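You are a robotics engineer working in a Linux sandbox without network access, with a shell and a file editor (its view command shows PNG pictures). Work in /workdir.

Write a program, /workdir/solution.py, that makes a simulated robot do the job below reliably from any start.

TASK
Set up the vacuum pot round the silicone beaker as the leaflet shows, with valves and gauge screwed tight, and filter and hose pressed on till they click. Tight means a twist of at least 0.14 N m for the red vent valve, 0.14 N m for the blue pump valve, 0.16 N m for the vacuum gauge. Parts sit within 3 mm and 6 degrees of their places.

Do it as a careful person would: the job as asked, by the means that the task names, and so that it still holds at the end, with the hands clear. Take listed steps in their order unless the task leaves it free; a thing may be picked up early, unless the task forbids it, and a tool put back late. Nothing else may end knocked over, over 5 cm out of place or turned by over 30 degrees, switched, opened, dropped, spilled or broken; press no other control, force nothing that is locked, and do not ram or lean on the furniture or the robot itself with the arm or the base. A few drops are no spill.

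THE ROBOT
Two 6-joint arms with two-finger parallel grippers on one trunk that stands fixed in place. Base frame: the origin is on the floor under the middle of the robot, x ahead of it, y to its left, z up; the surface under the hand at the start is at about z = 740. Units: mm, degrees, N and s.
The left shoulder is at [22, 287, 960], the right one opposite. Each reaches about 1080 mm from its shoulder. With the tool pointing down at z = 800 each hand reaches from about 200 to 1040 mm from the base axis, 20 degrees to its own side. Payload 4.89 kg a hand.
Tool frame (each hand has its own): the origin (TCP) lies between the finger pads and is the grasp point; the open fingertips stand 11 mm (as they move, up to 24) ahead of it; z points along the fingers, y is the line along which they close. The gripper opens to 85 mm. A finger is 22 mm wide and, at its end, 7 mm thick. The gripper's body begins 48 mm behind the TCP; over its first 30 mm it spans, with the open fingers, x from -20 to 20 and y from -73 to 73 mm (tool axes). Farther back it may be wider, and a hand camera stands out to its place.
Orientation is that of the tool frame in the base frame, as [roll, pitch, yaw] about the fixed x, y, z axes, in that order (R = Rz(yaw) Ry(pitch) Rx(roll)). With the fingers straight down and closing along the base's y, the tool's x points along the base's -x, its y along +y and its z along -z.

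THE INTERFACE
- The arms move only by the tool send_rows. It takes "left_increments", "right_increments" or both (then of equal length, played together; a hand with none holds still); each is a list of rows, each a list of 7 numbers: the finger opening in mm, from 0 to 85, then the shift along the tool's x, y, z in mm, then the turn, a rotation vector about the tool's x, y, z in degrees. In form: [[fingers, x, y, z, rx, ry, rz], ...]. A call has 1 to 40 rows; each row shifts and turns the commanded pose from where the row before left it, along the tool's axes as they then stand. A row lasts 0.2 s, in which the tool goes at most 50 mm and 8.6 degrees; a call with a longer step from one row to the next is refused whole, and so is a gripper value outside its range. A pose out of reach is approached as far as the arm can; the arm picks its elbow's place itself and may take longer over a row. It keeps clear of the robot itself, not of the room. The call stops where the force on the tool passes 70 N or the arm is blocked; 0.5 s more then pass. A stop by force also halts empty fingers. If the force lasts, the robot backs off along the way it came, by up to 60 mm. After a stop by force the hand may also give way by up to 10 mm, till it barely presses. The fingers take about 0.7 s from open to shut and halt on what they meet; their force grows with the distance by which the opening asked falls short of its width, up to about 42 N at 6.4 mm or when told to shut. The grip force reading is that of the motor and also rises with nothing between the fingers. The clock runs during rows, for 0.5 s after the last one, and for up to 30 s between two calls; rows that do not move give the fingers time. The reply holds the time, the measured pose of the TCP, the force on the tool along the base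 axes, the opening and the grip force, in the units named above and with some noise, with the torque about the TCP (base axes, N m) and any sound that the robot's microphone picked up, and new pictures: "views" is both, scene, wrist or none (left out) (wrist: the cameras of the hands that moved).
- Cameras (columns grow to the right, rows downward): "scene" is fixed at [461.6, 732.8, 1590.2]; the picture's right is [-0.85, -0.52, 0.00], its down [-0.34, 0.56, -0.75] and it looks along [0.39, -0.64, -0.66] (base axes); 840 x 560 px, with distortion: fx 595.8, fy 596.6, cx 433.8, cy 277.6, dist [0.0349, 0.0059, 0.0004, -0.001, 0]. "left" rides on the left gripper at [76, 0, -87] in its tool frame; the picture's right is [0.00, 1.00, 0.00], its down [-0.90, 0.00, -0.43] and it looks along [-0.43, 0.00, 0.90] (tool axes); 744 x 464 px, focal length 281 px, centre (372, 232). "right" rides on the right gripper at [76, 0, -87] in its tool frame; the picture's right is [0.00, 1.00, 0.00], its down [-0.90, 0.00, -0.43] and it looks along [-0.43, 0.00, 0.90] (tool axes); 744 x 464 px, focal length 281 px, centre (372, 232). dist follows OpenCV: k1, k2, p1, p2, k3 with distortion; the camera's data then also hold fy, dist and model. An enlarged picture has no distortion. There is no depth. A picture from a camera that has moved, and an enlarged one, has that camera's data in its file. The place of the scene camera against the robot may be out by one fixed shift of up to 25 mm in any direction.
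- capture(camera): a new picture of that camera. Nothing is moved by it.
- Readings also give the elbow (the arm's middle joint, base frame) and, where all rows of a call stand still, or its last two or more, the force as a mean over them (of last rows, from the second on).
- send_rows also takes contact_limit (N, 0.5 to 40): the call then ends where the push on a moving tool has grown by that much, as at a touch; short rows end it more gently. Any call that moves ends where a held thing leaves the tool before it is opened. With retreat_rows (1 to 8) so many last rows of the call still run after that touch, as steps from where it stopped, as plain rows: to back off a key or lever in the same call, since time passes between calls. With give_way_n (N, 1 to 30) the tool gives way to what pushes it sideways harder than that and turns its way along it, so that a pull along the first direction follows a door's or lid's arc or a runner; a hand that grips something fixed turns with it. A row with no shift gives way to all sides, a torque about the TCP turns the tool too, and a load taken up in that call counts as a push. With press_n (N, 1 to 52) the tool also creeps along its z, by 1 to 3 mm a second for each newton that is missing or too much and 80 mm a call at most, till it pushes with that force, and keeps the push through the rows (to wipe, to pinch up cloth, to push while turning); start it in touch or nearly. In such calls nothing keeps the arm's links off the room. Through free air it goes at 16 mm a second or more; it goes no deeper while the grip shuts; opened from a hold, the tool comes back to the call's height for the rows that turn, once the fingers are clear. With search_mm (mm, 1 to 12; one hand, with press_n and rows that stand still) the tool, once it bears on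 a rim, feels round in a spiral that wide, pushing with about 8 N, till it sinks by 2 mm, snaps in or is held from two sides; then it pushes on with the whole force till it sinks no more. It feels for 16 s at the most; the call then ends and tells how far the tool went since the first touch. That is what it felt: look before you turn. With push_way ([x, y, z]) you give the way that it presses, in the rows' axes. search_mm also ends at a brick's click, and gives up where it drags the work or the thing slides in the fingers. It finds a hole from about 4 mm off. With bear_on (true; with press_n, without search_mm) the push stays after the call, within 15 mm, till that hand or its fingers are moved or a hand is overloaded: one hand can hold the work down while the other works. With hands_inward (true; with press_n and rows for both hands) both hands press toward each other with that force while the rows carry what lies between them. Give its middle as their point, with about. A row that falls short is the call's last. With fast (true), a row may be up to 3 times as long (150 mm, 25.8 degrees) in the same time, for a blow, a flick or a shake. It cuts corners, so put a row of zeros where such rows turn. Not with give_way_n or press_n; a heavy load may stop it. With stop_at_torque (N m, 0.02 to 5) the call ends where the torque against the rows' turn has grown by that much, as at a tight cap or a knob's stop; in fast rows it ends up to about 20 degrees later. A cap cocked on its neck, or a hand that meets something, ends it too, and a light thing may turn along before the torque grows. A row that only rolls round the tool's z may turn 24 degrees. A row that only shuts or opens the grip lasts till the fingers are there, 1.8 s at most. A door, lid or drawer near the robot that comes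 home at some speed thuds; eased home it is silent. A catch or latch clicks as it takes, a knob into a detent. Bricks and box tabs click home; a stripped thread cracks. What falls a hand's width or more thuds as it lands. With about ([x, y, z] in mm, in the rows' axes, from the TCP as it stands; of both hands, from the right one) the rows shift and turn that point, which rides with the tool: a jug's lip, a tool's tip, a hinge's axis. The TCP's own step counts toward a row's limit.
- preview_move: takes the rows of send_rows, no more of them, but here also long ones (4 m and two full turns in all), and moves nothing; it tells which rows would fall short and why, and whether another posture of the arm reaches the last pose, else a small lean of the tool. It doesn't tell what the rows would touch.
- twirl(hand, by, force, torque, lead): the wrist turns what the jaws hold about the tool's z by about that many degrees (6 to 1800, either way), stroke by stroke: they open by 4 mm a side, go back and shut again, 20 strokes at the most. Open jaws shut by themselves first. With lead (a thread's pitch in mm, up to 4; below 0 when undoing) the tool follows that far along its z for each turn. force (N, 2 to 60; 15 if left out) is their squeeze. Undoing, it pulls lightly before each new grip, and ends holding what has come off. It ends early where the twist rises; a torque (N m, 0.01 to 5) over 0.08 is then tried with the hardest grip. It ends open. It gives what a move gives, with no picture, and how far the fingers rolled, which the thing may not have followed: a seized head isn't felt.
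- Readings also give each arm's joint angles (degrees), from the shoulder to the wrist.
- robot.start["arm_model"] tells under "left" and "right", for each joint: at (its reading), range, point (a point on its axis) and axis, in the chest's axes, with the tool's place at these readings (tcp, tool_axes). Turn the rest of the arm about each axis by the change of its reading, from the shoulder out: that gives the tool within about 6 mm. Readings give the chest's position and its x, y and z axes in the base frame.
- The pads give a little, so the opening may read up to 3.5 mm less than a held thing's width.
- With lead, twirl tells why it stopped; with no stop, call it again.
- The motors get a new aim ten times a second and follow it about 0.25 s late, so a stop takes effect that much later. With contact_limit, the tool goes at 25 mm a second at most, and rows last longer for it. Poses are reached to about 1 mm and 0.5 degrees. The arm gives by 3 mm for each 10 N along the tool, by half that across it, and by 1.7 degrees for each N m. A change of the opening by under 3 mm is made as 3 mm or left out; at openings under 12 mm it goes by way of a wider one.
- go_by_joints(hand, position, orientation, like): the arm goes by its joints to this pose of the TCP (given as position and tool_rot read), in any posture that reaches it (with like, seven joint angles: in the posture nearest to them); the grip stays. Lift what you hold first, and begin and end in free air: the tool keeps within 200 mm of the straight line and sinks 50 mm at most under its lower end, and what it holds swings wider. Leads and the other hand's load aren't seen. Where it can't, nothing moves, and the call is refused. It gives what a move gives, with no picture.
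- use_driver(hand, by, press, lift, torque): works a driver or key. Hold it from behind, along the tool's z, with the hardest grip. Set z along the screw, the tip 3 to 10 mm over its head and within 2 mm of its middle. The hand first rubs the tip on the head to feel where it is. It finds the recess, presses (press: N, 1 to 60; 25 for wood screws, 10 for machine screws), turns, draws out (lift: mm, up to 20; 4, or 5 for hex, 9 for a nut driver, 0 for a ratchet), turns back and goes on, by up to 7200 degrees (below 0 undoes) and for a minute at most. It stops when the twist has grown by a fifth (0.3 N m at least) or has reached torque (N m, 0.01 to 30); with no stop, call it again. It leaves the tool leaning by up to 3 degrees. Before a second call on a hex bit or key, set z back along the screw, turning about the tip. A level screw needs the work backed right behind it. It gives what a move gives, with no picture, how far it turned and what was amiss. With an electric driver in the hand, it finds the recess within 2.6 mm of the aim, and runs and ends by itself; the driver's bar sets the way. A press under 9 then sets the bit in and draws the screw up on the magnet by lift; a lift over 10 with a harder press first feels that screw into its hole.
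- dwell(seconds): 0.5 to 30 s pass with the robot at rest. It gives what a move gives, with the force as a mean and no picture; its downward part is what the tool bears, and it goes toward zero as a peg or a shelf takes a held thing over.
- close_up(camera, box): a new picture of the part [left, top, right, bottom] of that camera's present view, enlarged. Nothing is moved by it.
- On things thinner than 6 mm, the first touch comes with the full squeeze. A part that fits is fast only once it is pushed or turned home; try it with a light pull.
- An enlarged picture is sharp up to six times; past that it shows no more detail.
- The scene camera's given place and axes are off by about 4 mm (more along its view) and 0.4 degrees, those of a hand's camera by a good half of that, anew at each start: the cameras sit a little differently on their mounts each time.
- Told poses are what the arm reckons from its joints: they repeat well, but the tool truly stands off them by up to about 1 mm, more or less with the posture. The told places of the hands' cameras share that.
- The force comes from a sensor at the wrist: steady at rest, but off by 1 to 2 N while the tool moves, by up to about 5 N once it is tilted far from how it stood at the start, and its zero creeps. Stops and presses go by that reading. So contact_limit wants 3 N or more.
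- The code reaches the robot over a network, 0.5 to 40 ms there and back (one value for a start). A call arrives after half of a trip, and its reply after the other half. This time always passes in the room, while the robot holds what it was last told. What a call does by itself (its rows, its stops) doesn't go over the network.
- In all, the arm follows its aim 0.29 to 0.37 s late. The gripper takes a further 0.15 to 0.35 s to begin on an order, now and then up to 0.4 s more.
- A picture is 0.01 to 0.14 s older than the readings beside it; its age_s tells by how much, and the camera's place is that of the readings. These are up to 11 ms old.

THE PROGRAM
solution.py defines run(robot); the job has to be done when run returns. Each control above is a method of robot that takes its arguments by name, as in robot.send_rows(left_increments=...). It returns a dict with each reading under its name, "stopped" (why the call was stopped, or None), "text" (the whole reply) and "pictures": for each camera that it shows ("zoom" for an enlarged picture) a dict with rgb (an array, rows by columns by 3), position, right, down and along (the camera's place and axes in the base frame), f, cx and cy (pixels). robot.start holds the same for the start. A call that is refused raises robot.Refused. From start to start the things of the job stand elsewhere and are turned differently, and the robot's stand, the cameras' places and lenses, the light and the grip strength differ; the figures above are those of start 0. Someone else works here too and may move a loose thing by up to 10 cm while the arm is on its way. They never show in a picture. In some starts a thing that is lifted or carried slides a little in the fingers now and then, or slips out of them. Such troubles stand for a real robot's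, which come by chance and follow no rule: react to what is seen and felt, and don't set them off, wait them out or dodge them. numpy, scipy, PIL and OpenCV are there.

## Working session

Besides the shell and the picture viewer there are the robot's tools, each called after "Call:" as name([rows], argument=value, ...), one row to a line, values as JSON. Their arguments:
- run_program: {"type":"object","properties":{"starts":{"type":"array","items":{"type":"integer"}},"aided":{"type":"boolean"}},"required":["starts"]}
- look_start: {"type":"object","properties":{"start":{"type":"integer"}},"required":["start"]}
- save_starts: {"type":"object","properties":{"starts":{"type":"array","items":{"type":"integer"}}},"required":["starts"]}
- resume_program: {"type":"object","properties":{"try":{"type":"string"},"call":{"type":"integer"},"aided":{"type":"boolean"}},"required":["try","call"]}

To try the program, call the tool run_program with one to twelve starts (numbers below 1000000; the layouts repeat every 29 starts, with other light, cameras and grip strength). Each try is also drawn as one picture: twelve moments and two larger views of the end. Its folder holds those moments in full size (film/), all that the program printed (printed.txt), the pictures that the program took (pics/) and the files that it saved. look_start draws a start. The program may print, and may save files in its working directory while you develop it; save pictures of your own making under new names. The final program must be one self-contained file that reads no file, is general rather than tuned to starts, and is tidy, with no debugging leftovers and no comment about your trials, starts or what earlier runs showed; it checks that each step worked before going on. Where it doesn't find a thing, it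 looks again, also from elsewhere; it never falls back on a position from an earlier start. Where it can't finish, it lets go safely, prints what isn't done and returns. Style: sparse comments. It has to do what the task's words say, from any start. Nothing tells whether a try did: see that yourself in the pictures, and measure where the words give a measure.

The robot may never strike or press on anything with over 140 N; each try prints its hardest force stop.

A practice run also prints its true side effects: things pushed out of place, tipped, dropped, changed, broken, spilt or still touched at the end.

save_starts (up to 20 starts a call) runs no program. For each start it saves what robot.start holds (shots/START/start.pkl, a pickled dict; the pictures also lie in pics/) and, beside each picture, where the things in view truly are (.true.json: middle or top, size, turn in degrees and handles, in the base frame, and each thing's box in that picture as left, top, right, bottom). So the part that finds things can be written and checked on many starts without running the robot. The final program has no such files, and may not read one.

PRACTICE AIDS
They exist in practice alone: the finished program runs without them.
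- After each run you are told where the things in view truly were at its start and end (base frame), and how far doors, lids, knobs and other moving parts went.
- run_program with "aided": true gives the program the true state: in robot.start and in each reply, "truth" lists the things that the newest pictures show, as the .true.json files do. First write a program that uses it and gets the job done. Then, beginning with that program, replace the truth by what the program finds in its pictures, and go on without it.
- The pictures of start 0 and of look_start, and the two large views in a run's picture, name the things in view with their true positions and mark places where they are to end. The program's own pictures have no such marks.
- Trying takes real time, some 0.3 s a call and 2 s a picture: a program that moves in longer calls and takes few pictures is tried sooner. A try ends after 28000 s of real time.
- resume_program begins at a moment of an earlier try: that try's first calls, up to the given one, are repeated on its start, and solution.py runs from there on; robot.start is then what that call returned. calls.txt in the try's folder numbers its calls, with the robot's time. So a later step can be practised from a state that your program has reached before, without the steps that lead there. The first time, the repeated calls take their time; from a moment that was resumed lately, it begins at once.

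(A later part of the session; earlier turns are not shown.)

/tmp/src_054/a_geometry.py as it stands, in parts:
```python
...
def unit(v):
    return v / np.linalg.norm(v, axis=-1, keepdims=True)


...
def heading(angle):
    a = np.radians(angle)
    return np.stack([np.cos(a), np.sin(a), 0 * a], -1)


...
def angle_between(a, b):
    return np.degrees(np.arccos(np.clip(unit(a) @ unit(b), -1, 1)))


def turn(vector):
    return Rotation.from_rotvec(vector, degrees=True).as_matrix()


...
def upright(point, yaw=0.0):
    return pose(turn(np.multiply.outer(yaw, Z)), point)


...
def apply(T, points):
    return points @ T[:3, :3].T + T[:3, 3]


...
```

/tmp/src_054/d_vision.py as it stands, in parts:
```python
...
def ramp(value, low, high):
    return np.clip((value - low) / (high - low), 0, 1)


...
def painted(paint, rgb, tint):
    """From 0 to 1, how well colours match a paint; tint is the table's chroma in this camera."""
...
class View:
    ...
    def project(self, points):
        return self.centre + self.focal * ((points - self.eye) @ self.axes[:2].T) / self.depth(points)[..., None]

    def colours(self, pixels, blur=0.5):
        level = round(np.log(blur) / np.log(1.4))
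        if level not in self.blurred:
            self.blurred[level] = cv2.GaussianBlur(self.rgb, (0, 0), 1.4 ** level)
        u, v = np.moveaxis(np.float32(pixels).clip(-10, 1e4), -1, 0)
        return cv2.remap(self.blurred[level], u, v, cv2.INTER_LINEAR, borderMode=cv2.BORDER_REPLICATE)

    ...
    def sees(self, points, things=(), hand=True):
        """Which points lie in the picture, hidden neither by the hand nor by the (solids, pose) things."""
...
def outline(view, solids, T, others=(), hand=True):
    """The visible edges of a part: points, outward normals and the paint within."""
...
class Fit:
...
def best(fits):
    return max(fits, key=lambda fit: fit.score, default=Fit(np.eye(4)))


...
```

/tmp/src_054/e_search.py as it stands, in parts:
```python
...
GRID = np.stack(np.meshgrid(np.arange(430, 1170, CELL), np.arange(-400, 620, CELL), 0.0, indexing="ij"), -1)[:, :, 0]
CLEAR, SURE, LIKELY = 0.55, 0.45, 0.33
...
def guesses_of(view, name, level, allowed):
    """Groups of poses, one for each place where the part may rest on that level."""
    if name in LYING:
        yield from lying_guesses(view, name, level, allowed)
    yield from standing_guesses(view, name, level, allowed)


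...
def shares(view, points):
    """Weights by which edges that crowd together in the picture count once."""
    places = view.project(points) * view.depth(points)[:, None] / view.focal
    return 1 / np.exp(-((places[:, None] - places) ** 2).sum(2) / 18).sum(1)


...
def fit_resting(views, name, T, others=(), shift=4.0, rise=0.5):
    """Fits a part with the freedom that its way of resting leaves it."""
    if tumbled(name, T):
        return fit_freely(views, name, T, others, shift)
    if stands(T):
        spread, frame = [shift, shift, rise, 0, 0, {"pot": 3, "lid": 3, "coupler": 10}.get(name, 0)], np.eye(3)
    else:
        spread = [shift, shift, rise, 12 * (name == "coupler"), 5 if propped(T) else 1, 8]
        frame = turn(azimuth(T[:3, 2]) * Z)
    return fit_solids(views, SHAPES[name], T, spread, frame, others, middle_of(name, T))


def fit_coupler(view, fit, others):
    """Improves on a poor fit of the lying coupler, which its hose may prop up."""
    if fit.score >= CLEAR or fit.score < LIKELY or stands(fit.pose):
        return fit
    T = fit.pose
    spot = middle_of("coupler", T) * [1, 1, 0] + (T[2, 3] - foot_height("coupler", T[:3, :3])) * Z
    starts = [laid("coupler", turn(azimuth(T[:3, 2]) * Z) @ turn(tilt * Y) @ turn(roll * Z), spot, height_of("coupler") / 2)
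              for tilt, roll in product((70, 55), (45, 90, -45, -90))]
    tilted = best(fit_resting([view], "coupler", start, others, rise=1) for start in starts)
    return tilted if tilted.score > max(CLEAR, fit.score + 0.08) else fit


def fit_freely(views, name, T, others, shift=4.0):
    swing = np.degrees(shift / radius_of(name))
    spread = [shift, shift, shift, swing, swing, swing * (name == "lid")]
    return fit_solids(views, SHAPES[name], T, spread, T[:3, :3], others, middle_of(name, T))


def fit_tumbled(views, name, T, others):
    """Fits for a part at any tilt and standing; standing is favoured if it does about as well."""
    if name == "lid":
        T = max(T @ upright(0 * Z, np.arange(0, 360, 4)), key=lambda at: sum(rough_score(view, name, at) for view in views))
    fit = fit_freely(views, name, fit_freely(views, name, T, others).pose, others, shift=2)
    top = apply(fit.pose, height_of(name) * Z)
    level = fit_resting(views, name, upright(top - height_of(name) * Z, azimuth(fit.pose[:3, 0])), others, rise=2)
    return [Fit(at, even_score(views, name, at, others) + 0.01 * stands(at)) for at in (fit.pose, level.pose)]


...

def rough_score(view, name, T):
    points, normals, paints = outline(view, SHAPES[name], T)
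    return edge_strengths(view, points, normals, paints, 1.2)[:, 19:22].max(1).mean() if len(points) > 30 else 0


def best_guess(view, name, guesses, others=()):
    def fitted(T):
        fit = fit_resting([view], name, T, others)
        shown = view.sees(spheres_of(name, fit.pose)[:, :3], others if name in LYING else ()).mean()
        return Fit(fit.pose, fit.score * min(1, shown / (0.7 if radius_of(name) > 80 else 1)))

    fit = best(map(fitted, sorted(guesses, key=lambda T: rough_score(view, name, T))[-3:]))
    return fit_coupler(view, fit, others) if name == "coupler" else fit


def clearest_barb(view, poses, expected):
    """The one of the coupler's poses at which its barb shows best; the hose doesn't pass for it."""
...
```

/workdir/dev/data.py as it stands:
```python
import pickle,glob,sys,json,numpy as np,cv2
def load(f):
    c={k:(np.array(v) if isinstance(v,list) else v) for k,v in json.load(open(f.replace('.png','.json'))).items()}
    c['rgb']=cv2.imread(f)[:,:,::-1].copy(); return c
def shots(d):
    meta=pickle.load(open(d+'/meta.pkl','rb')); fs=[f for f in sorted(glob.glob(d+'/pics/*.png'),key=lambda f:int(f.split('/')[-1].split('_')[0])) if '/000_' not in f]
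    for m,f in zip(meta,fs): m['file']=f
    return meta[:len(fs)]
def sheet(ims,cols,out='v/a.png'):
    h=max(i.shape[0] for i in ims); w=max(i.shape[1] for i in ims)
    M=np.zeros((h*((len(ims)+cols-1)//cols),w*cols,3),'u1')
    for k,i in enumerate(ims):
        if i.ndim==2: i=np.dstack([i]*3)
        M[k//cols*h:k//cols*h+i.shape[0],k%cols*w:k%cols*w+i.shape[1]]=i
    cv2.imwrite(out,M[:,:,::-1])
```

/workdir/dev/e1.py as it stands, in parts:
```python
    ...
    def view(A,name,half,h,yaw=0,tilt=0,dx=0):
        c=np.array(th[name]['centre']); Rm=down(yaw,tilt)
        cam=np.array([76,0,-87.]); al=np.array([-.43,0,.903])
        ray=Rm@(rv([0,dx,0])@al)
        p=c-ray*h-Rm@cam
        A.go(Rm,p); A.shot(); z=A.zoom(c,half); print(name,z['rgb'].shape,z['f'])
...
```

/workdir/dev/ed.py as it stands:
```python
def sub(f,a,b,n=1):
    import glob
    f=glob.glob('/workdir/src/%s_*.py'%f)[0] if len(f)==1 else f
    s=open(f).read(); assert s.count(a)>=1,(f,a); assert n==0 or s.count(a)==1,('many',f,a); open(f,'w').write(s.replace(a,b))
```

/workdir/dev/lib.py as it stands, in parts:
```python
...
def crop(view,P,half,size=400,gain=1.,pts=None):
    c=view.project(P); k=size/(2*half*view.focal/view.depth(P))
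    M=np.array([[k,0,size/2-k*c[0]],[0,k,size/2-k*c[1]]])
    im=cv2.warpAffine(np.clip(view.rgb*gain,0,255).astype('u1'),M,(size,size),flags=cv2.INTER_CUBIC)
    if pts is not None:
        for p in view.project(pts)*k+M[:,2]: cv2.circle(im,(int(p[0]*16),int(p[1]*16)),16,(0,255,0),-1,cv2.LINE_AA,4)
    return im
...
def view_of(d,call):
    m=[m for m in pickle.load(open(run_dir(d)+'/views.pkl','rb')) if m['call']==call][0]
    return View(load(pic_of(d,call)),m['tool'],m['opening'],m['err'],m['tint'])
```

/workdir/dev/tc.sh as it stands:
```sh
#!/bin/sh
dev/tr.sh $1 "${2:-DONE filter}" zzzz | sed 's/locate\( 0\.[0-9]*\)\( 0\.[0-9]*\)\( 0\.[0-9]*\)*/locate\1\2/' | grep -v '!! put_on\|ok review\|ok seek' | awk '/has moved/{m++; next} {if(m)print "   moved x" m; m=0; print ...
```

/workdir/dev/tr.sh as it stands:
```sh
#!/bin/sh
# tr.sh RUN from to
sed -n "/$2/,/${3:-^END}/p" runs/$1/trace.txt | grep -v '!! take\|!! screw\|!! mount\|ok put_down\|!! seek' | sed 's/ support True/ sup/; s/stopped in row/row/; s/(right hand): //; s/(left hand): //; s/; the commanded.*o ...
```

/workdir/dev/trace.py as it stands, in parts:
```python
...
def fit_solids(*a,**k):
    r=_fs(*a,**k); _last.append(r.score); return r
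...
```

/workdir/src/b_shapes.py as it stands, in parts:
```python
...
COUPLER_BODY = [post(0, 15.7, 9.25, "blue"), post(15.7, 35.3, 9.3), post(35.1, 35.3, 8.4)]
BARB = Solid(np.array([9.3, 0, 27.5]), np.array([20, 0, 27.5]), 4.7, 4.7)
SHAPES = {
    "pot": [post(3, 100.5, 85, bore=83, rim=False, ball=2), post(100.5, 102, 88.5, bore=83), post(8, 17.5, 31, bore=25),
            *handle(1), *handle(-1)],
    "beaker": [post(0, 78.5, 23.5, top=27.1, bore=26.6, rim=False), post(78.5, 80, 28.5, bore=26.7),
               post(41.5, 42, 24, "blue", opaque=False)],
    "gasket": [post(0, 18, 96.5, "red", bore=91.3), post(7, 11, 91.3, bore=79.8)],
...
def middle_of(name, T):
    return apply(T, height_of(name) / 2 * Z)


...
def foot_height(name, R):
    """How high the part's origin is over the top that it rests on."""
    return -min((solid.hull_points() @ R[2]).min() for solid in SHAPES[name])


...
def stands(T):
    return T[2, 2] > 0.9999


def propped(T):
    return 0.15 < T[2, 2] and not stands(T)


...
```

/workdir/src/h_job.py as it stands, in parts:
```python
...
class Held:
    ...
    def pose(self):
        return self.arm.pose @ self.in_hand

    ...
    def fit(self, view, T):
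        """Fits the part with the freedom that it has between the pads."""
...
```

```bash
cd /workdir; export OMP_NUM_THREADS=1; cp -r src /tmp/src_055; cat > /tmp/e2.py <<'EOF'
import sys
sys.path.insert(0,'dev')
from ed import sub
sub('b','''    return 0.15 < T[2, 2] and not stands(T)''','''    return 0.15 < abs(T[2, 2]) and not stands(T)''')
s=open('src/e_search.py').read()
old=s[s.index("def fit_coupler("):s.index("def fit_freely(")]
sub('e',old,'''def true_colours(view, T, others):
    """From 0 to 1, how well the coupler shows blue on its collar and nowhere else."""
    ring = heading(np.arange(0, 360, 20))
    points = np.vstack([9.3 * ring + height * Z for height in (3, 8, 13, 19, 25, 31)] + [5 * ring + 35.3 * Z, 7.5 * ring])
    normals = np.vstack([ring] * 6 + [0 * ring + Z, 0 * ring - Z])
    facing = (unit(apply(np.linalg.inv(T), view.eye) - points) * normals).sum(1) > 0.4
    seen = points[facing & view.sees(apply(T, points), others)]
    if not len(seen):
        return 1.0
    blue = painted("blue", view.colours(view.project(apply(T, seen))[None])[0], view.tint)
    return ramp(np.where(seen[:, 2] < 16, blue, 1 - blue).mean(), 0.3, 0.8)


def fit_coupler(view, fit, others):
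    """Improves on a poor fit of the coupler, which its hose may prop up at any tilt."""
    if not 0.25 < fit.score < CLEAR:
        return fit
    level, sight = fit.pose[2, 3] - foot_height("coupler", fit.pose[:3, :3]), apply(fit.pose, 8 * Z) - view.eye
    fits = []
    for tilt in (35, 55, 72, 108, 125, 150, 175):
        R = turn(tilt * Y) @ turn(90 * Z)
        collar = view.eye + sight * (level + foot_height("coupler", R) + 8 * R[2, 2] - view.eye[2]) / sight[2]
        guesses = upright(collar, np.arange(0.0, 360, 15)) @ pose(R, -8 * R[:, 2])
        T = max(guesses, key=lambda T: rough_score(view, COUPLER_BODY, T) * true_colours(view, T, others))
        for play in (3, 1.5):
            body = fit_solids([view], COUPLER_BODY, T, [play, play, 1.5, 3 * play, 3 * play, 0], T[:3, :3] * 0 + np.eye(3), others, middle_of("coupler", T))
            T = body.pose
        fits.append(Fit(T, body.score * true_colours(view, T, others)))
    T = best(fits).pose
    tilted = fit_resting([view], "coupler", clearest_barb(view, barb_ways(T, level), T), others, shift=2)
    return tilted if tilted.score > max(SURE, fit.score + 0.06) else fit


def barb_ways(T, level):
    """The poses about its axis that the coupler can have on that level."""
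    poses = T @ upright(0 * Z, np.arange(0.0, 360, 6))
    return [T for T in poses if (apply(T, BARB.b)[2] > level + 3 if propped(T) else abs(T[2, 0]) < 0.4)]


''')
sub('e','''    return fit_solids(views, SHAPES[name], T, spread, frame, others, middle_of(name, T))


def true''','''    fit = fit_solids(views, SHAPES[name], T, spread, frame, others, middle_of(name, T))
    return Fit(fit.pose, fit.score * true_colours(views[0], fit.pose, others)) if name == "coupler" else fit


def true''')
sub('e','''def rough_score(view, name, T):
    points, normals, paints = outline(view, SHAPES[name], T)''','''def rough_score(view, solids, T):
    points, normals, paints = outline(view, solids, T)''')
sub('e','''sum(rough_score(view, name, at) for view in views)''','''sum(rough_score(view, SHAPES[name], at) for view in views)''')
sub('e','''key=lambda T: rough_score(view, name, T))[-3:]''','''key=lambda T: rough_score(view, SHAPES[name], T))[-3:]''')
sub('e',"T, [play, play, 1.5, 3 * play, 3 * play, 0], T[:3, :3] * 0 + np.eye(3), others, middle_of(\"coupler\", T))","T, [play, play, 1.5, 0, 3 * play, 3 * play], frame, others, middle_of(\"coupler\", T))")
sub('e',"""        for play in (3, 1.5):
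""","""        frame = np.c_[T[:3, 2], T[:3, :2]]
        for play in (3, 1.5):
""")
EOF
python /tmp/e2.py; grep -n "rough_score" dev/*.py | head; cat > dev/t_any.py <<'EOF'
from lib import *
ims=[]
for a in sys.argv[1:]:
    d,c=a.split(':'); v=view_of(d,int(c)); t0=time.time()
    fits=[]
    for g in guesses_of(v,'coupler',878,np.ones(GRID.shape[:2],bool)):
        fits.append(best_guess(v,'coupler',g))
    f=best(fits)
    print(a,'%.1fs'%(time.time()-t0),' '.join('%.2f/%.0f'%(x.score,angle_between(x.pose[:3,2],Z)) for x in fits),'|',apply(f.pose,17.6*Z+5.5*X).round(1),'barb up %.2f'%f.pose[2,0])
    im=crop(v,middle_of('coupler',f.pose),38,370,pts=outline(v,SHAPES['coupler'],f.pose)[0]); cv2.putText(im,'%s %.2f'%(a[-9:],f.score),(5,20),0,.6,(255,255,0),2); ims.append(im)
while len(ims)%4: ims.append(0*ims[0])
cv2.imwrite('/workdir/v/a.png',np.vstack([np.hstack(ims[i:i+4]) for i in range(0,len(ims),4)])[...,::-1])
EOF
python dev/t_any.py 055_start1008:{530,581,609,707,761,848,910,919} 055_start1009:{746,666,707,480}
```

```text
dev/t_flip.py:9:        r=np.array([rough_score(z,'coupler',T) for T in g]); o=np.argsort(-r)[:8]
055_start1008:530 1.9s 0.60/90 0.00/0 0.42/0 | [ 598.9 -186.2  887.1] barb up -0.02
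055_start1008:581 4.3s 0.45/90 0.00/0 0.33/0 0.41/0 | [ 573.9 -154.3  887.3] barb up 0.00
055_start1008:609 3.3s 0.57/174 0.00/0 0.45/0 | [ 581.  -151.7  896.3] barb up -0.06
055_start1008:707 4.2s 0.53/104 0.00/0 0.40/0 0.17/0 | [ 575.7 -154.   896.6] barb up 0.73
055_start1008:761 3.4s 0.55/104 0.00/0 0.33/0 | [ 577.5 -146.9  894.5] barb up 0.34
055_start1008:848 2.4s 0.62/105 0.00/0 | [ 579.3 -143.3  892.2] barb up -0.01
055_start1008:910 2.5s 0.62/105 0.00/0 | [ 579.8 -143.1  892.3] barb up -0.05
055_start1008:919 2.3s 0.27/0 0.17/0 | [ 644.5 -116.   895.6] barb up 0.00
055_start1009:746 6.3s 0.62/55 0.26/90 0.00/0 0.29/0 | [ 907.8 -162.9  894. ] barb up -0.64
055_start1009:666 3.6s 0.64/90 0.48/52 0.00/0 0.27/0 0.12/0 | [ 716.5 -197.   887.6] barb up 0.06
055_start1009:707 4.4s 0.55/90 0.49/33 0.00/0 0.38/0 0.29/0 | [ 906.7 -161.3  887.5] barb up 0.03
055_start1009:480 9.6s 0.23/90 0.38/90 0.24/90 0.31/90 0.25/90 0.36/90 0.29/90 0.42/0 0.37/0 0.00/0 0.25/0 | [745.6 -48.9 895.6] barb up 0.00
```

View /workdir/v/a.png

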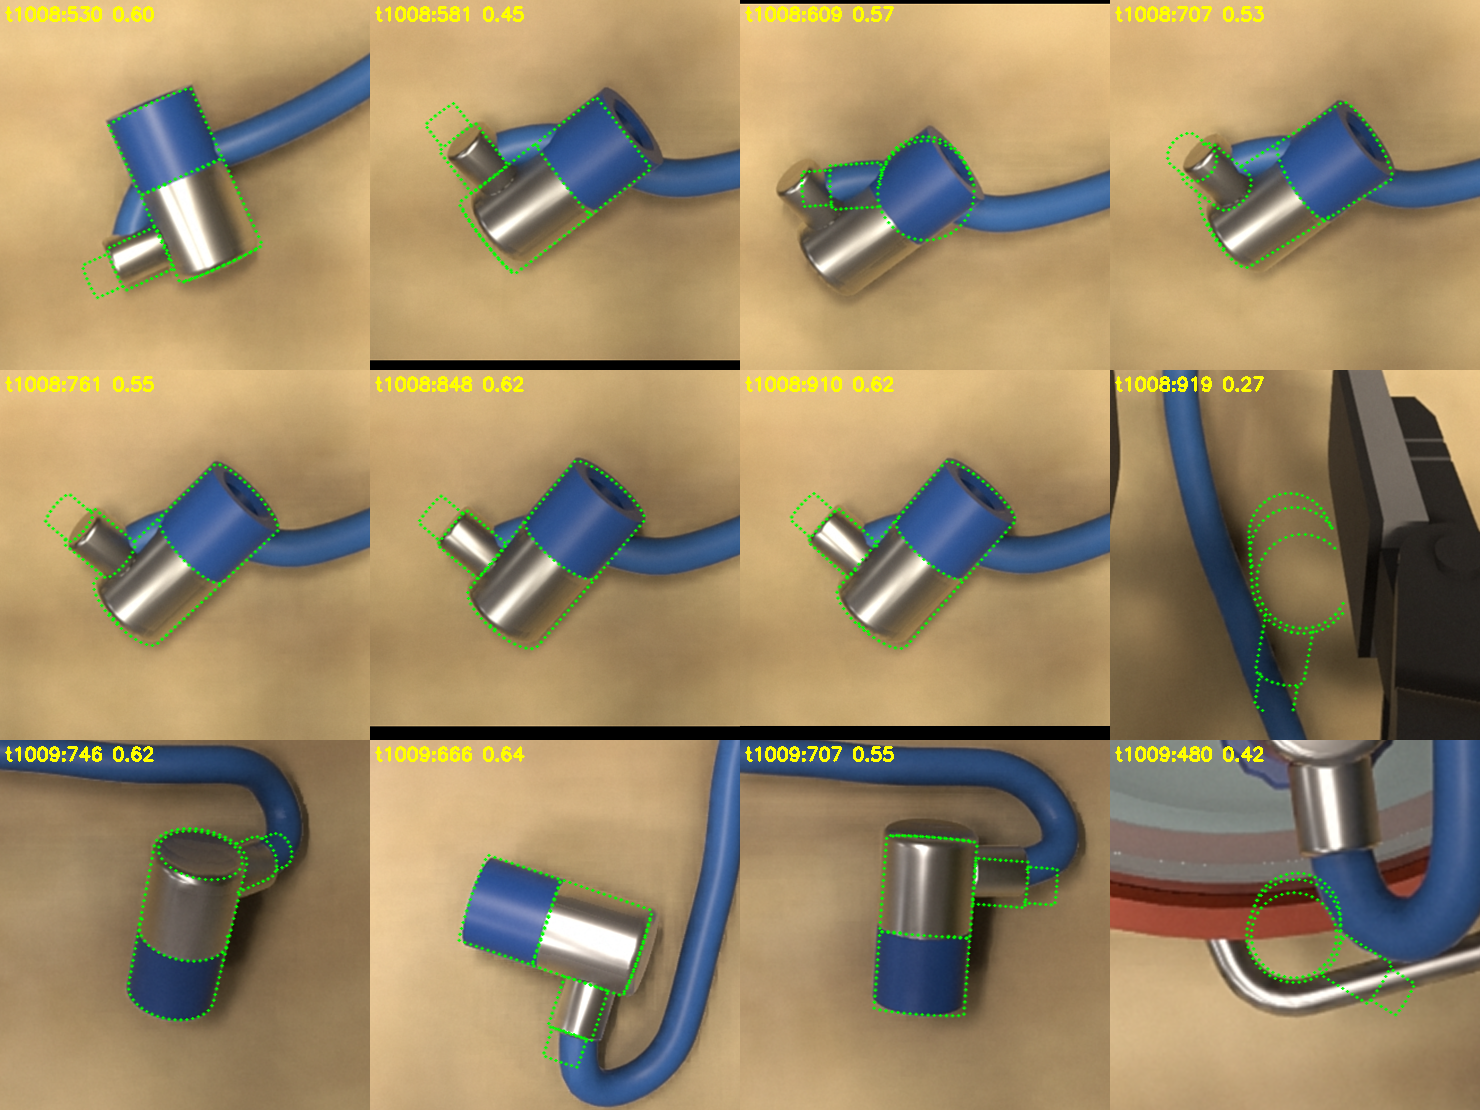

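```bash
cd /workdir; export OMP_NUM_THREADS=1; cat > /tmp/e3.py <<'EOF'
import sys
sys.path.insert(0,'dev')
from ed import sub
sub('e','''        fits.append(Fit(T, body.score * true_colours(view, T, others)))
''','''        shown = shares(view, outline(view, COUPLER_BODY, T, others)[0]).sum()  # seen end on, it proves little
        fits.append(Fit(T, (body.score * true_colours(view, T, others) - 0.25) * shown))
''')
sub('e','''fit.score + 0.06) else fit''','''fit.score + 0.04) else fit''')
EOF
python /tmp/e3.py; python dev/t_any.py 055_start1008:{530,581,609,707,761,848,910,715,769,808,893} 055_start1009:{746,666,707,710,669} 054_start337:{446,445}  2>&1 | tail -20
```

```text
055_start1008:530 1.9s 0.60/90 0.00/0 0.42/0 | [ 598.9 -186.2  887.1] barb up -0.02
055_start1008:581 3.9s 0.45/90 0.00/0 0.33/0 0.41/0 | [ 573.9 -154.3  887.3] barb up 0.00
055_start1008:609 2.7s 0.47/90 0.00/0 0.45/0 | [ 574.3 -154.   887.2] barb up -0.01
055_start1008:707 2.9s 0.53/104 0.00/0 0.40/0 0.17/0 | [ 575.7 -154.   896.6] barb up 0.73
055_start1008:761 2.9s 0.55/104 0.00/0 0.33/0 | [ 577.5 -146.9  894.5] barb up 0.34
055_start1008:848 1.6s 0.62/105 0.00/0 | [ 579.3 -143.3  892.2] barb up -0.01
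055_start1008:910 1.5s 0.62/105 0.00/0 | [ 579.8 -143.1  892.3] barb up -0.05
055_start1008:715 4.7s 0.44/90 0.48/0 0.30/0 0.34/0 | [ 569.9 -156.5  895.6] barb up 0.00
055_start1008:769 3.8s 0.54/106 0.00/0 0.26/0 0.33/0 | [ 579.1 -151.2  897.5] barb up 0.96
055_start1008:808 3.1s 0.54/106 0.00/0 0.27/0 | [ 579.1 -151.   897.5] barb up 0.96
055_start1008:893 4.2s 0.34/90 0.27/0 0.32/0 0.23/0 | [ 604.  -143.8  887.3] barb up -0.01
055_start1009:746 4.0s 0.62/55 0.26/90 0.00/0 0.29/0 | [ 907.8 -162.9  894. ] barb up -0.64
055_start1009:666 3.2s 0.64/90 0.48/52 0.00/0 0.27/0 0.12/0 | [ 716.5 -197.   887.6] barb up 0.06
055_start1009:707 4.1s 0.55/90 0.49/33 0.00/0 0.38/0 0.29/0 | [ 906.7 -161.3  887.5] barb up 0.03
055_start1009:710 3.5s 0.58/90 0.50/42 0.11/90 0.00/0 0.25/0 0.46/25 0.21/0 | [ 907.  -162.   887.6] barb up 0.06
055_start1009:669 1.7s 0.00/89 0.21/90 0.68/90 0.07/0 0.10/0 0.16/0 0.25/0 | [ 721.  -199.5  887.8] barb up 0.07
054_start337:446 0.6s 0.62/90 0.07/0 | [581.9 -84.8 887.8] barb up 0.10
054_start337:445 5.4s 0.63/90 0.20/90 0.42/89 0.25/90 0.37/90 0.29/0 0.13/0 0.13/0 0.21/0 | [582.1 -84.8 887.4] barb up 0.07
```

```bash
cd /workdir; bash dev/tc.sh 054_start337 | cut -c1-150 | head -60; python - <<'EOF'
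import pickle
print([m['call'] for m in pickle.load(open('/workdir/runs/055_start1008/views.pkl','rb')) if m['call']>700])
EOF
```

```text
[438 878] DONE filter cpu 86
[444 888] locate 0.63 0.62 by [ 0.2 -0.2 -0.1] coupler [587. -86.5 886.9] yaw -109 tilt 89.6 TRUE [582, -86] 877.0 y-20 t90
[446 888] TANGLED
[446 888] HANDOVER at [ 797.1 -157.8 1025.1] barb -45 taker lean 44 tw 86 lo 1.5 seat barb -7
[446 888] PLAN coupler right 13.1 w 18.7 25.7 pick lean 18 tw 104 lo place lean 70 tw -119 lo yaw -45
[457 898] locate 0.54 0.54
[461 910] took 0.45 shown 0.45 [-0.1 0. 0. ] 0.0 w 17.6 coupler [586.6 -89.4 887. ] yaw -108 tilt 89.9 TRUE [582, -87] 906.0 y-20 t90 F [ 0.1 -0.5 -0.
[464 918] held 0.40 [ 0.7 0.1 -0.2] 0.0 coupler [ 803.5 -150.7 1026.1] yaw 51 tilt 35.7 TRUE [807, -155] 1018.0 y-155 t39
[474 940] held 0.61 [0.1 0.7 0.1] 0.2 coupler [ 803. -150.9 1025.7] yaw 50 tilt 36.0 TRUE [805, -155] 1018.0 y-157 t33
[474 940] ok hand_over None
[478 953] looks right ['lean 65 tw -90 hi', 'lean 65 tw -105 hi'] across 82
[483 960] aside 0.77 call 481 by [ 15. 0.9 -14.9] sw 48.1 bare False coupler [ 725. -35.6 1120.1] yaw -9 tilt 48.5 TRUE [728, -38] 1103.0 y-110 t49
[488 971] held 0.73 [ 0.8 -0.3 0.3] 0.1 coupler [ 679.4 -159.9 922.4] yaw 36 tilt 48.4 TRUE [682, -161] 906.0 y-67 t46
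 [ -64.2 -131.6 -153.9]
[524 1005] locate 0.54 0.55 by [ 3. 0.3 -0. ] coupler [ 642.1 -164.4 877.7] yaw -8 TRUE [648, -164] 878.0 y87 t170
[526 1005] PLAN coupler right 1.0 w 18.7 34 pick lean 0 tw -8 hi place lean 0 tw -7 hi yaw -7
   moved x2
[551 1026] locate 0.56 0.56 by [ 0.2 -0.5 -0.1] coupler [ 642.6 -164.1 877.6] yaw -9 TRUE [648, -164] 878.0 y87 t170
[553 1026] PLAN coupler right 1.0 w 18.7 34 pick lean 0 tw -9 hi place lean 0 tw -7 hi yaw -7
[564 1031] locate 0.49 0.49 by [-0.4 0.2
[568 1043] took 0.50 shown 0.50 [-0. -0. -0.] 0.0 w 18.7 coupler [ 643.2 -164.7 877.8] yaw -10 TRUE [647, -165] 908.0 y87 t170 F [-0.2 -0.1 -1. ]
[571 1054] looks left ['lean 65 tw 90 hi', 'lean 65 tw 105 hi'] across 93
[576 1062] aside 0.39 call 574 by [ 8.5 -0. -2.9] sw 30.1 bare False coupler [ 730.8 -37.1 1115.3] yaw 2 tilt 30.0 TRUE [734, -37] 1112.0 y86 t169
[577 1062] held 0.43 [0.7 0.5 0.5] 0.1 coupler [ 730.4 -37.1 1112.4] yaw -7 tilt 0.2 TRUE [734, -37] 1112.0 y86 t169
[577 1062] sup 0.77 0.69 by [-2.9 0.1 -1.1] seat [ 728.4 -36.6 1041.3] blue valve [ 728.4 -36.6 1001.6] yaw -2 TRUE [729, -37] 1002.0 y-178 t0
[581 1070] held 0.47 [ 0.3 -0.1 0.2] 0.0 coupler [ 728.2 -36.3 1064.4] yaw -7 tilt 0.2 TRUE [732, -36] 1064.0 y86 t169
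[581 1070] sup 0.68 0.57 by [ 0.8 -0.2 0.5] seat [ 729.1 -36.9 1041.8] blue valve [ 729.1 -36.9 1002.1] yaw -2 TRUE [729, -37] 1002.0 y-178 t0
 [-0.2 6.7 12.6] [ 0.1 -0.2 12.5] [-1.9 -0.8 12.2] [ 2.1 -0.3 13. ] [-0.2 -2.1 12.5] [-0.2 1.4 12.5] [-4. -0.5 11.7] [-1.8 -2.4 12.3] [-2.4 1.4 12. ] 
[641 1184] held 0.44 [0.6 0.1 0.4] 0.0 coupler [ 644.3 -165.9 908.6] yaw -9 tilt 0.4 TRUE [648, -166] 909.0 y84 t170
 [ -86.1 -127.7 -164.2]
[655 1204] locate 0.56 0.56 by [ 0.2 -0.9 -0.2] coupler [ 638.5 -165.5 877.5] yaw -8 TRUE [643, -166] 877.0 y87 t167
[657 1204] PLAN coupler right 1.3 w 18.7 34 pick lean 0 tw 172 hi place lean 0 tw 173 hi yaw -7
[669 1213] locate 0.42 0.44
[670 1223] reached [0.5 1.3 0.9]
[673 1227] took 0.42 shown 0.41 [-0. -0. -0.] 0.0 w 18.7 coupler [ 633.8 -164.6 877.7] yaw 11 TRUE [643, -165] 907.0 y87 t168 F [-0.3 -0.3 -1. ]
[674 1229] !! put_down no clear way for the right arm
[675 1238] !! put_down no clear way for the right arm
[676 1245] !! put_down no clear way for the right arm
[677 1253] !! put_down no clear way for the right arm
[678 1261] !! put_down no clear way for the right arm
[679 1268] !! put_down no clear way for the right arm
[680 1275] !! put_down no clear way for the right arm
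[681 1282] !! put_down no clear way for the right arm
[682 1289] !! put_down no clear way for the right arm
[683 1296] !! put_down no clear way for the right arm
[691 1328] END cpu 208
[701, 702, 703, 704, 705, 706, 707, 710, 711, 712, 713, 714, 715, 716, 725, 726, 727, 728, 729, 730, 731, 732, 733, 734, 735, 736, 737, 738, 739, 740, 743, 744, 745, 746, 747, 748, 749, 750, 751, 754, 755, 756, 757, 758, 759, 760, 761, 764, 765, 766, 767, 768, 769, 770, 773, 774, 775, 776, 777, 778, 779, 780, 783, 784, 785, 786, 787, 788, 789, 790, 793, 794, 795, 796, 797, 798, 799, 800, 803, 804, 805, 806, 807, 808, 809, 818, 819, 820, 821, 822, 823, 824, 825, 826, 827, 828, 829, 830, 831, 832, 835, 836, 837, 838, 839, 842, 843, 844, 845, 846, 847, 848, 853, 854, 855, 856, 857, 858, 859, 864, 865, 866, 867, 868, 869, 870, 873, 874, 875, 876, 877, 880, 881, 882, 883, 884, 885, 886, 889, 890, 891, 892, 893, 894, 899, 902, 903, 904, 905, 906, 907, 908, 909, 910, 913, 914, 915, 916, 917, 918, 919, 920]
```

```bash
cd /workdir; export OMP_NUM_THREADS=1; cat > dev/t_any2.py <<'EOF'
from lib import *
_fs=fit_solids
log=[]
def fit_solids(views,solids,T,*a,**k):
    r=_fs(views,solids,T,*a,**k); log.append((solids is COUPLER_BODY,T,r)); return r
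ims=[]
for a in sys.argv[1:]:
    d,c=a.split(':'); v=view_of(d,int(c))
    g=next(guesses_of(v,'coupler',878,np.ones(GRID.shape[:2],bool))); log.clear()
    f=best_guess(v,'coupler',g); print(a,'%.2f'%f.score)
    B=[x for x in log if x[0]][1::2]+log[-1:]
    for b,T,r in B:
        print('   ',b,'%.0f->%.0f'%(angle_between(T[:3,2],Z),angle_between(r.pose[:3,2],Z)),'%.2f col %.2f'%(r.score,true_colours(v,r.pose,())),'z %.1f'%(r.pose[2,3]-foot_height('coupler',r.pose[:3,:3])),'n %.0f'%shares(v,outline(v,COUPLER_BODY,r.pose)[0]).sum())
        ims.append(crop(v,middle_of('coupler',f.pose),28,230,pts=outline(v,COUPLER_BODY if b else SHAPES['coupler'],r.pose)[0]))
    while len(ims)%8: ims.append(np.zeros((230,230,3),'u1'))
cv2.imwrite('/workdir/v/a.png',np.vstack([np.hstack(ims[i:i+8]) for i in range(0,len(ims),8)])[...,::-1])
EOF
python dev/t_any2.py 055_start1008:{581,715,707} 054_start337:{526,563}
```

```text
055_start1008:581 0.45
055_start1008:715 0.44
055_start1008:707 0.53
054_start337:526 0.70
054_start337:563 0.54Traceback (most recent call last):
  File "/workdir/dev/t_any2.py", line 16, in <module>
    cv2.imwrite('/workdir/v/a.png',np.vstack([np.hstack(ims[i:i+8]) for i in range(0,len(ims),8)])[...,::-1])
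                                   ~~~~~~~~~^^^^^^^^^^^^^^^^^^^^^^^^^^^^^^^^^^^^^^^^^^^^^^^^^^^^^^
    return _nx.concatenate(arrs, 0, dtype=dtype, casting=casting)
           ~~~~~~~~~~~~~~~^^^^^^^^^^^^^^^^^^^^^^^^^^^^^^^^^^^^^^^
ValueError: need at least one array to concatenate
```

View /workdir/v/a.png

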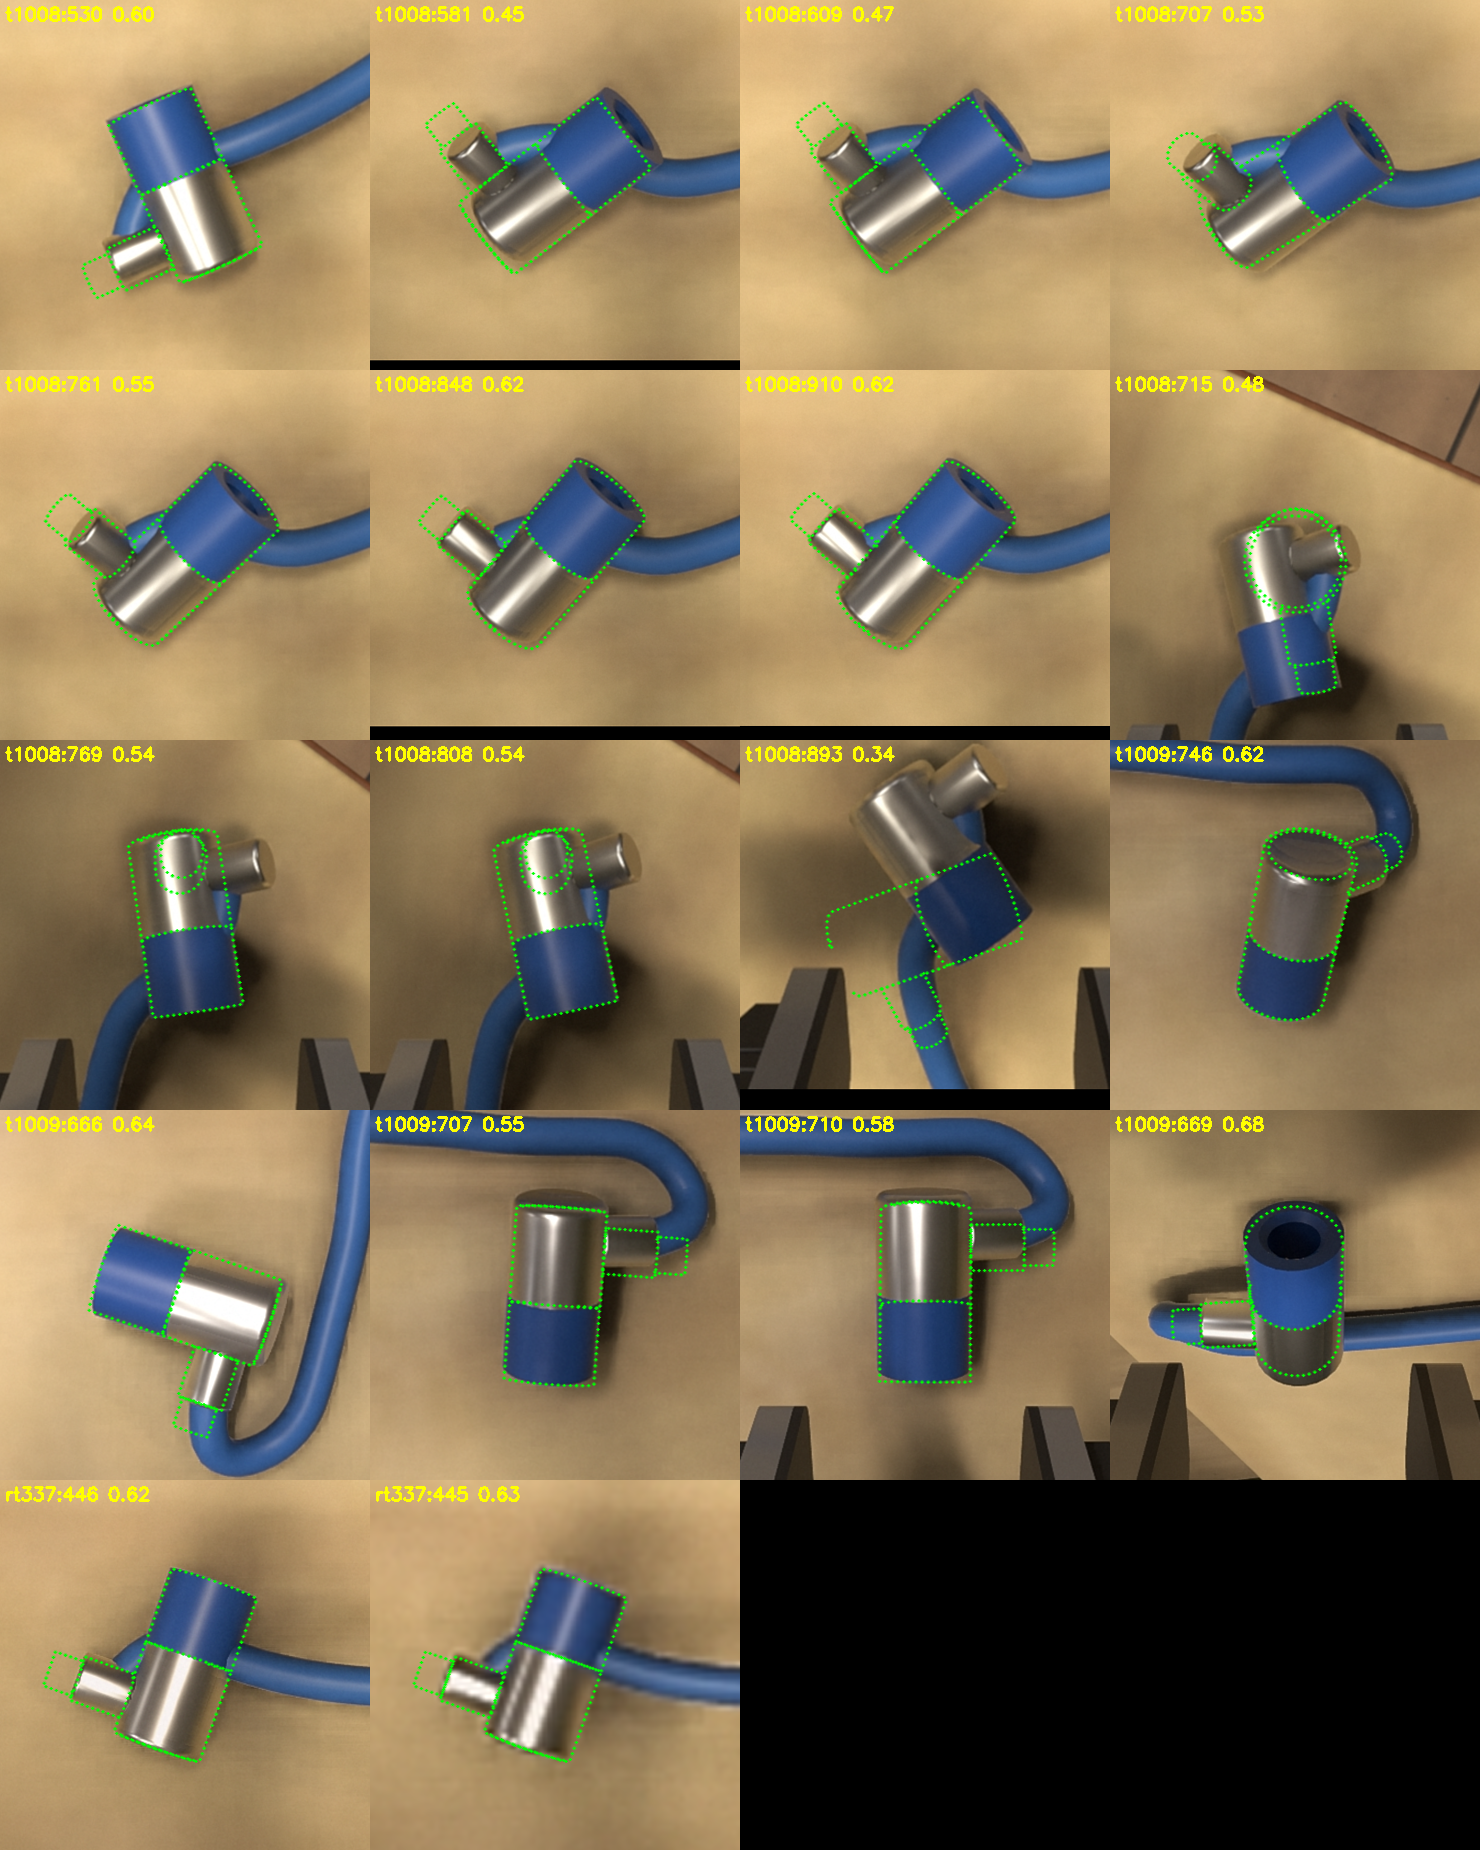

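```bash
cd /workdir; export OMP_NUM_THREADS=1; cat > /tmp/e4.py <<'EOF'
import sys
sys.path.insert(0,'dev')
from ed import sub
sub('e','''    return [T for T in poses if (apply(T, BARB.b)[2] > level + 3 if propped(T) else abs(T[2, 0]) < 0.4)]''','''    return [T for T in poses if (apply(T, BARB.b)[2] > level + 3 and T[2, 0] < 0.8 if propped(T) else abs(T[2, 0]) < 0.4)]''')
EOF
python /tmp/e4.py; sed -i 's/^_fs=fit_solids/import lib\n_fs=fit_solids/; s/^ims=\[\]/lib.fit_solids=fit_solids; ims=[]/' dev/t_any2.py; rm -f v/a.png; python dev/t_any2.py 055_start1008:{581,715,707,893} 054_start337:{526,563}
```

```text
055_start1008:581 0.45
    True 42->42 0.53 col 0.90 z 879.5 n 16
    True 51->50 0.51 col 0.93 z 876.9 n 16
    True 76->76 0.38 col 1.00 z 879.7 n 15
    True 103->102 0.52 col 1.00 z 879.9 n 15
    True 128->128 0.49 col 1.00 z 877.4 n 14
    True 150->150 0.46 col 1.00 z 877.7 n 11
    True 177->177 0.58 col 1.00 z 878.5 n 8
    False 102->103 0.41 col 1.00 z 879.8 n 15
055_start1008:715 0.44
    True 36->37 0.45 col 0.90 z 879.1 n 17
    True 55->55 0.31 col 1.00 z 878.4 n 16
    True 73->75 0.46 col 1.00 z 879.2 n 15
    True 106->106 0.49 col 1.00 z 878.6 n 16
    True 125->125 0.47 col 1.00 z 876.7 n 16
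    True 151->151 0.30 col 0.92 z 878.1 n 16
    True 174->172 0.46 col 0.77 z 878.1 n 12
    False 106->106 0.39 col 0.96 z 878.5 n 16
055_start1008:707 0.53
    True 42->42 0.52 col 0.90 z 879.4 n 16
    True 49->50 0.52 col 0.94 z 876.8 n 16
    True 76->76 0.37 col 1.00 z 879.5 n 15
    True 104->104 0.63 col 1.00 z 879.4 n 15
    True 128->128 0.49 col 1.00 z 877.3 n 14
    True 150->150 0.45 col 1.00 z 877.6 n 11
    True 176->177 0.56 col 1.00 z 878.4 n 8
    False 104->104 0.53 col 1.00 z 879.4 n 15
055_start1008:893 0.34
    True 28->28 0.37 col 0.51 z 877.3 n 16
    True 56->56 0.31 col 1.00 z 878.5 n 15
    True 72->72 0.28 col 0.88 z 877.4 n 15
    True 111->111 0.48 col 1.00 z 877.1 n 15
    True 124->124 0.36 col 1.00 z 877.0 n 15
    True 152->153 0.46 col 0.71 z 877.2 n 13
    True 169->169 0.39 col 0.90 z 875.9 n 13
    False 111->112 0.40 col 1.00 z 877.0 n 15
054_start337:526 0.70
    True 31->32 0.50 col 1.00 z 877.9 n 12
    True 48->47 0.37 col 0.95 z 876.5 n 15
    True 71->72 0.36 col 0.90 z 877.7 n 17
    True 105->105 0.40 col 1.00 z 878.8 n 15
    True 127->127 0.38 col 0.95 z 877.3 n 15
    True 152->153 0.47 col 1.00 z 877.8 n 14
    True 177->177 0.82 col 1.00 z 880.0 n 10
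    False 177->178 0.70 col 1.00 z 880.0 n 10
054_start337:563 0.54
    True 34->34 0.38 col 0.93 z 878.5 n 12
    True 55->55 0.37 col 1.00 z 877.5 n 14
    True 72->73 0.36 col 1.00 z 877.7 n 14
    True 110->110 0.49 col 1.00 z 877.5 n 15
    True 127->124 0.48 col 0.57 z 876.6 n 15
    True 149->150 0.85 col 1.00 z 878.3 n 9
    True 171->171 0.70 col 1.00 z 876.9 n 13
    False 171->171 0.54 col 1.00 z 876.9 n 13
```

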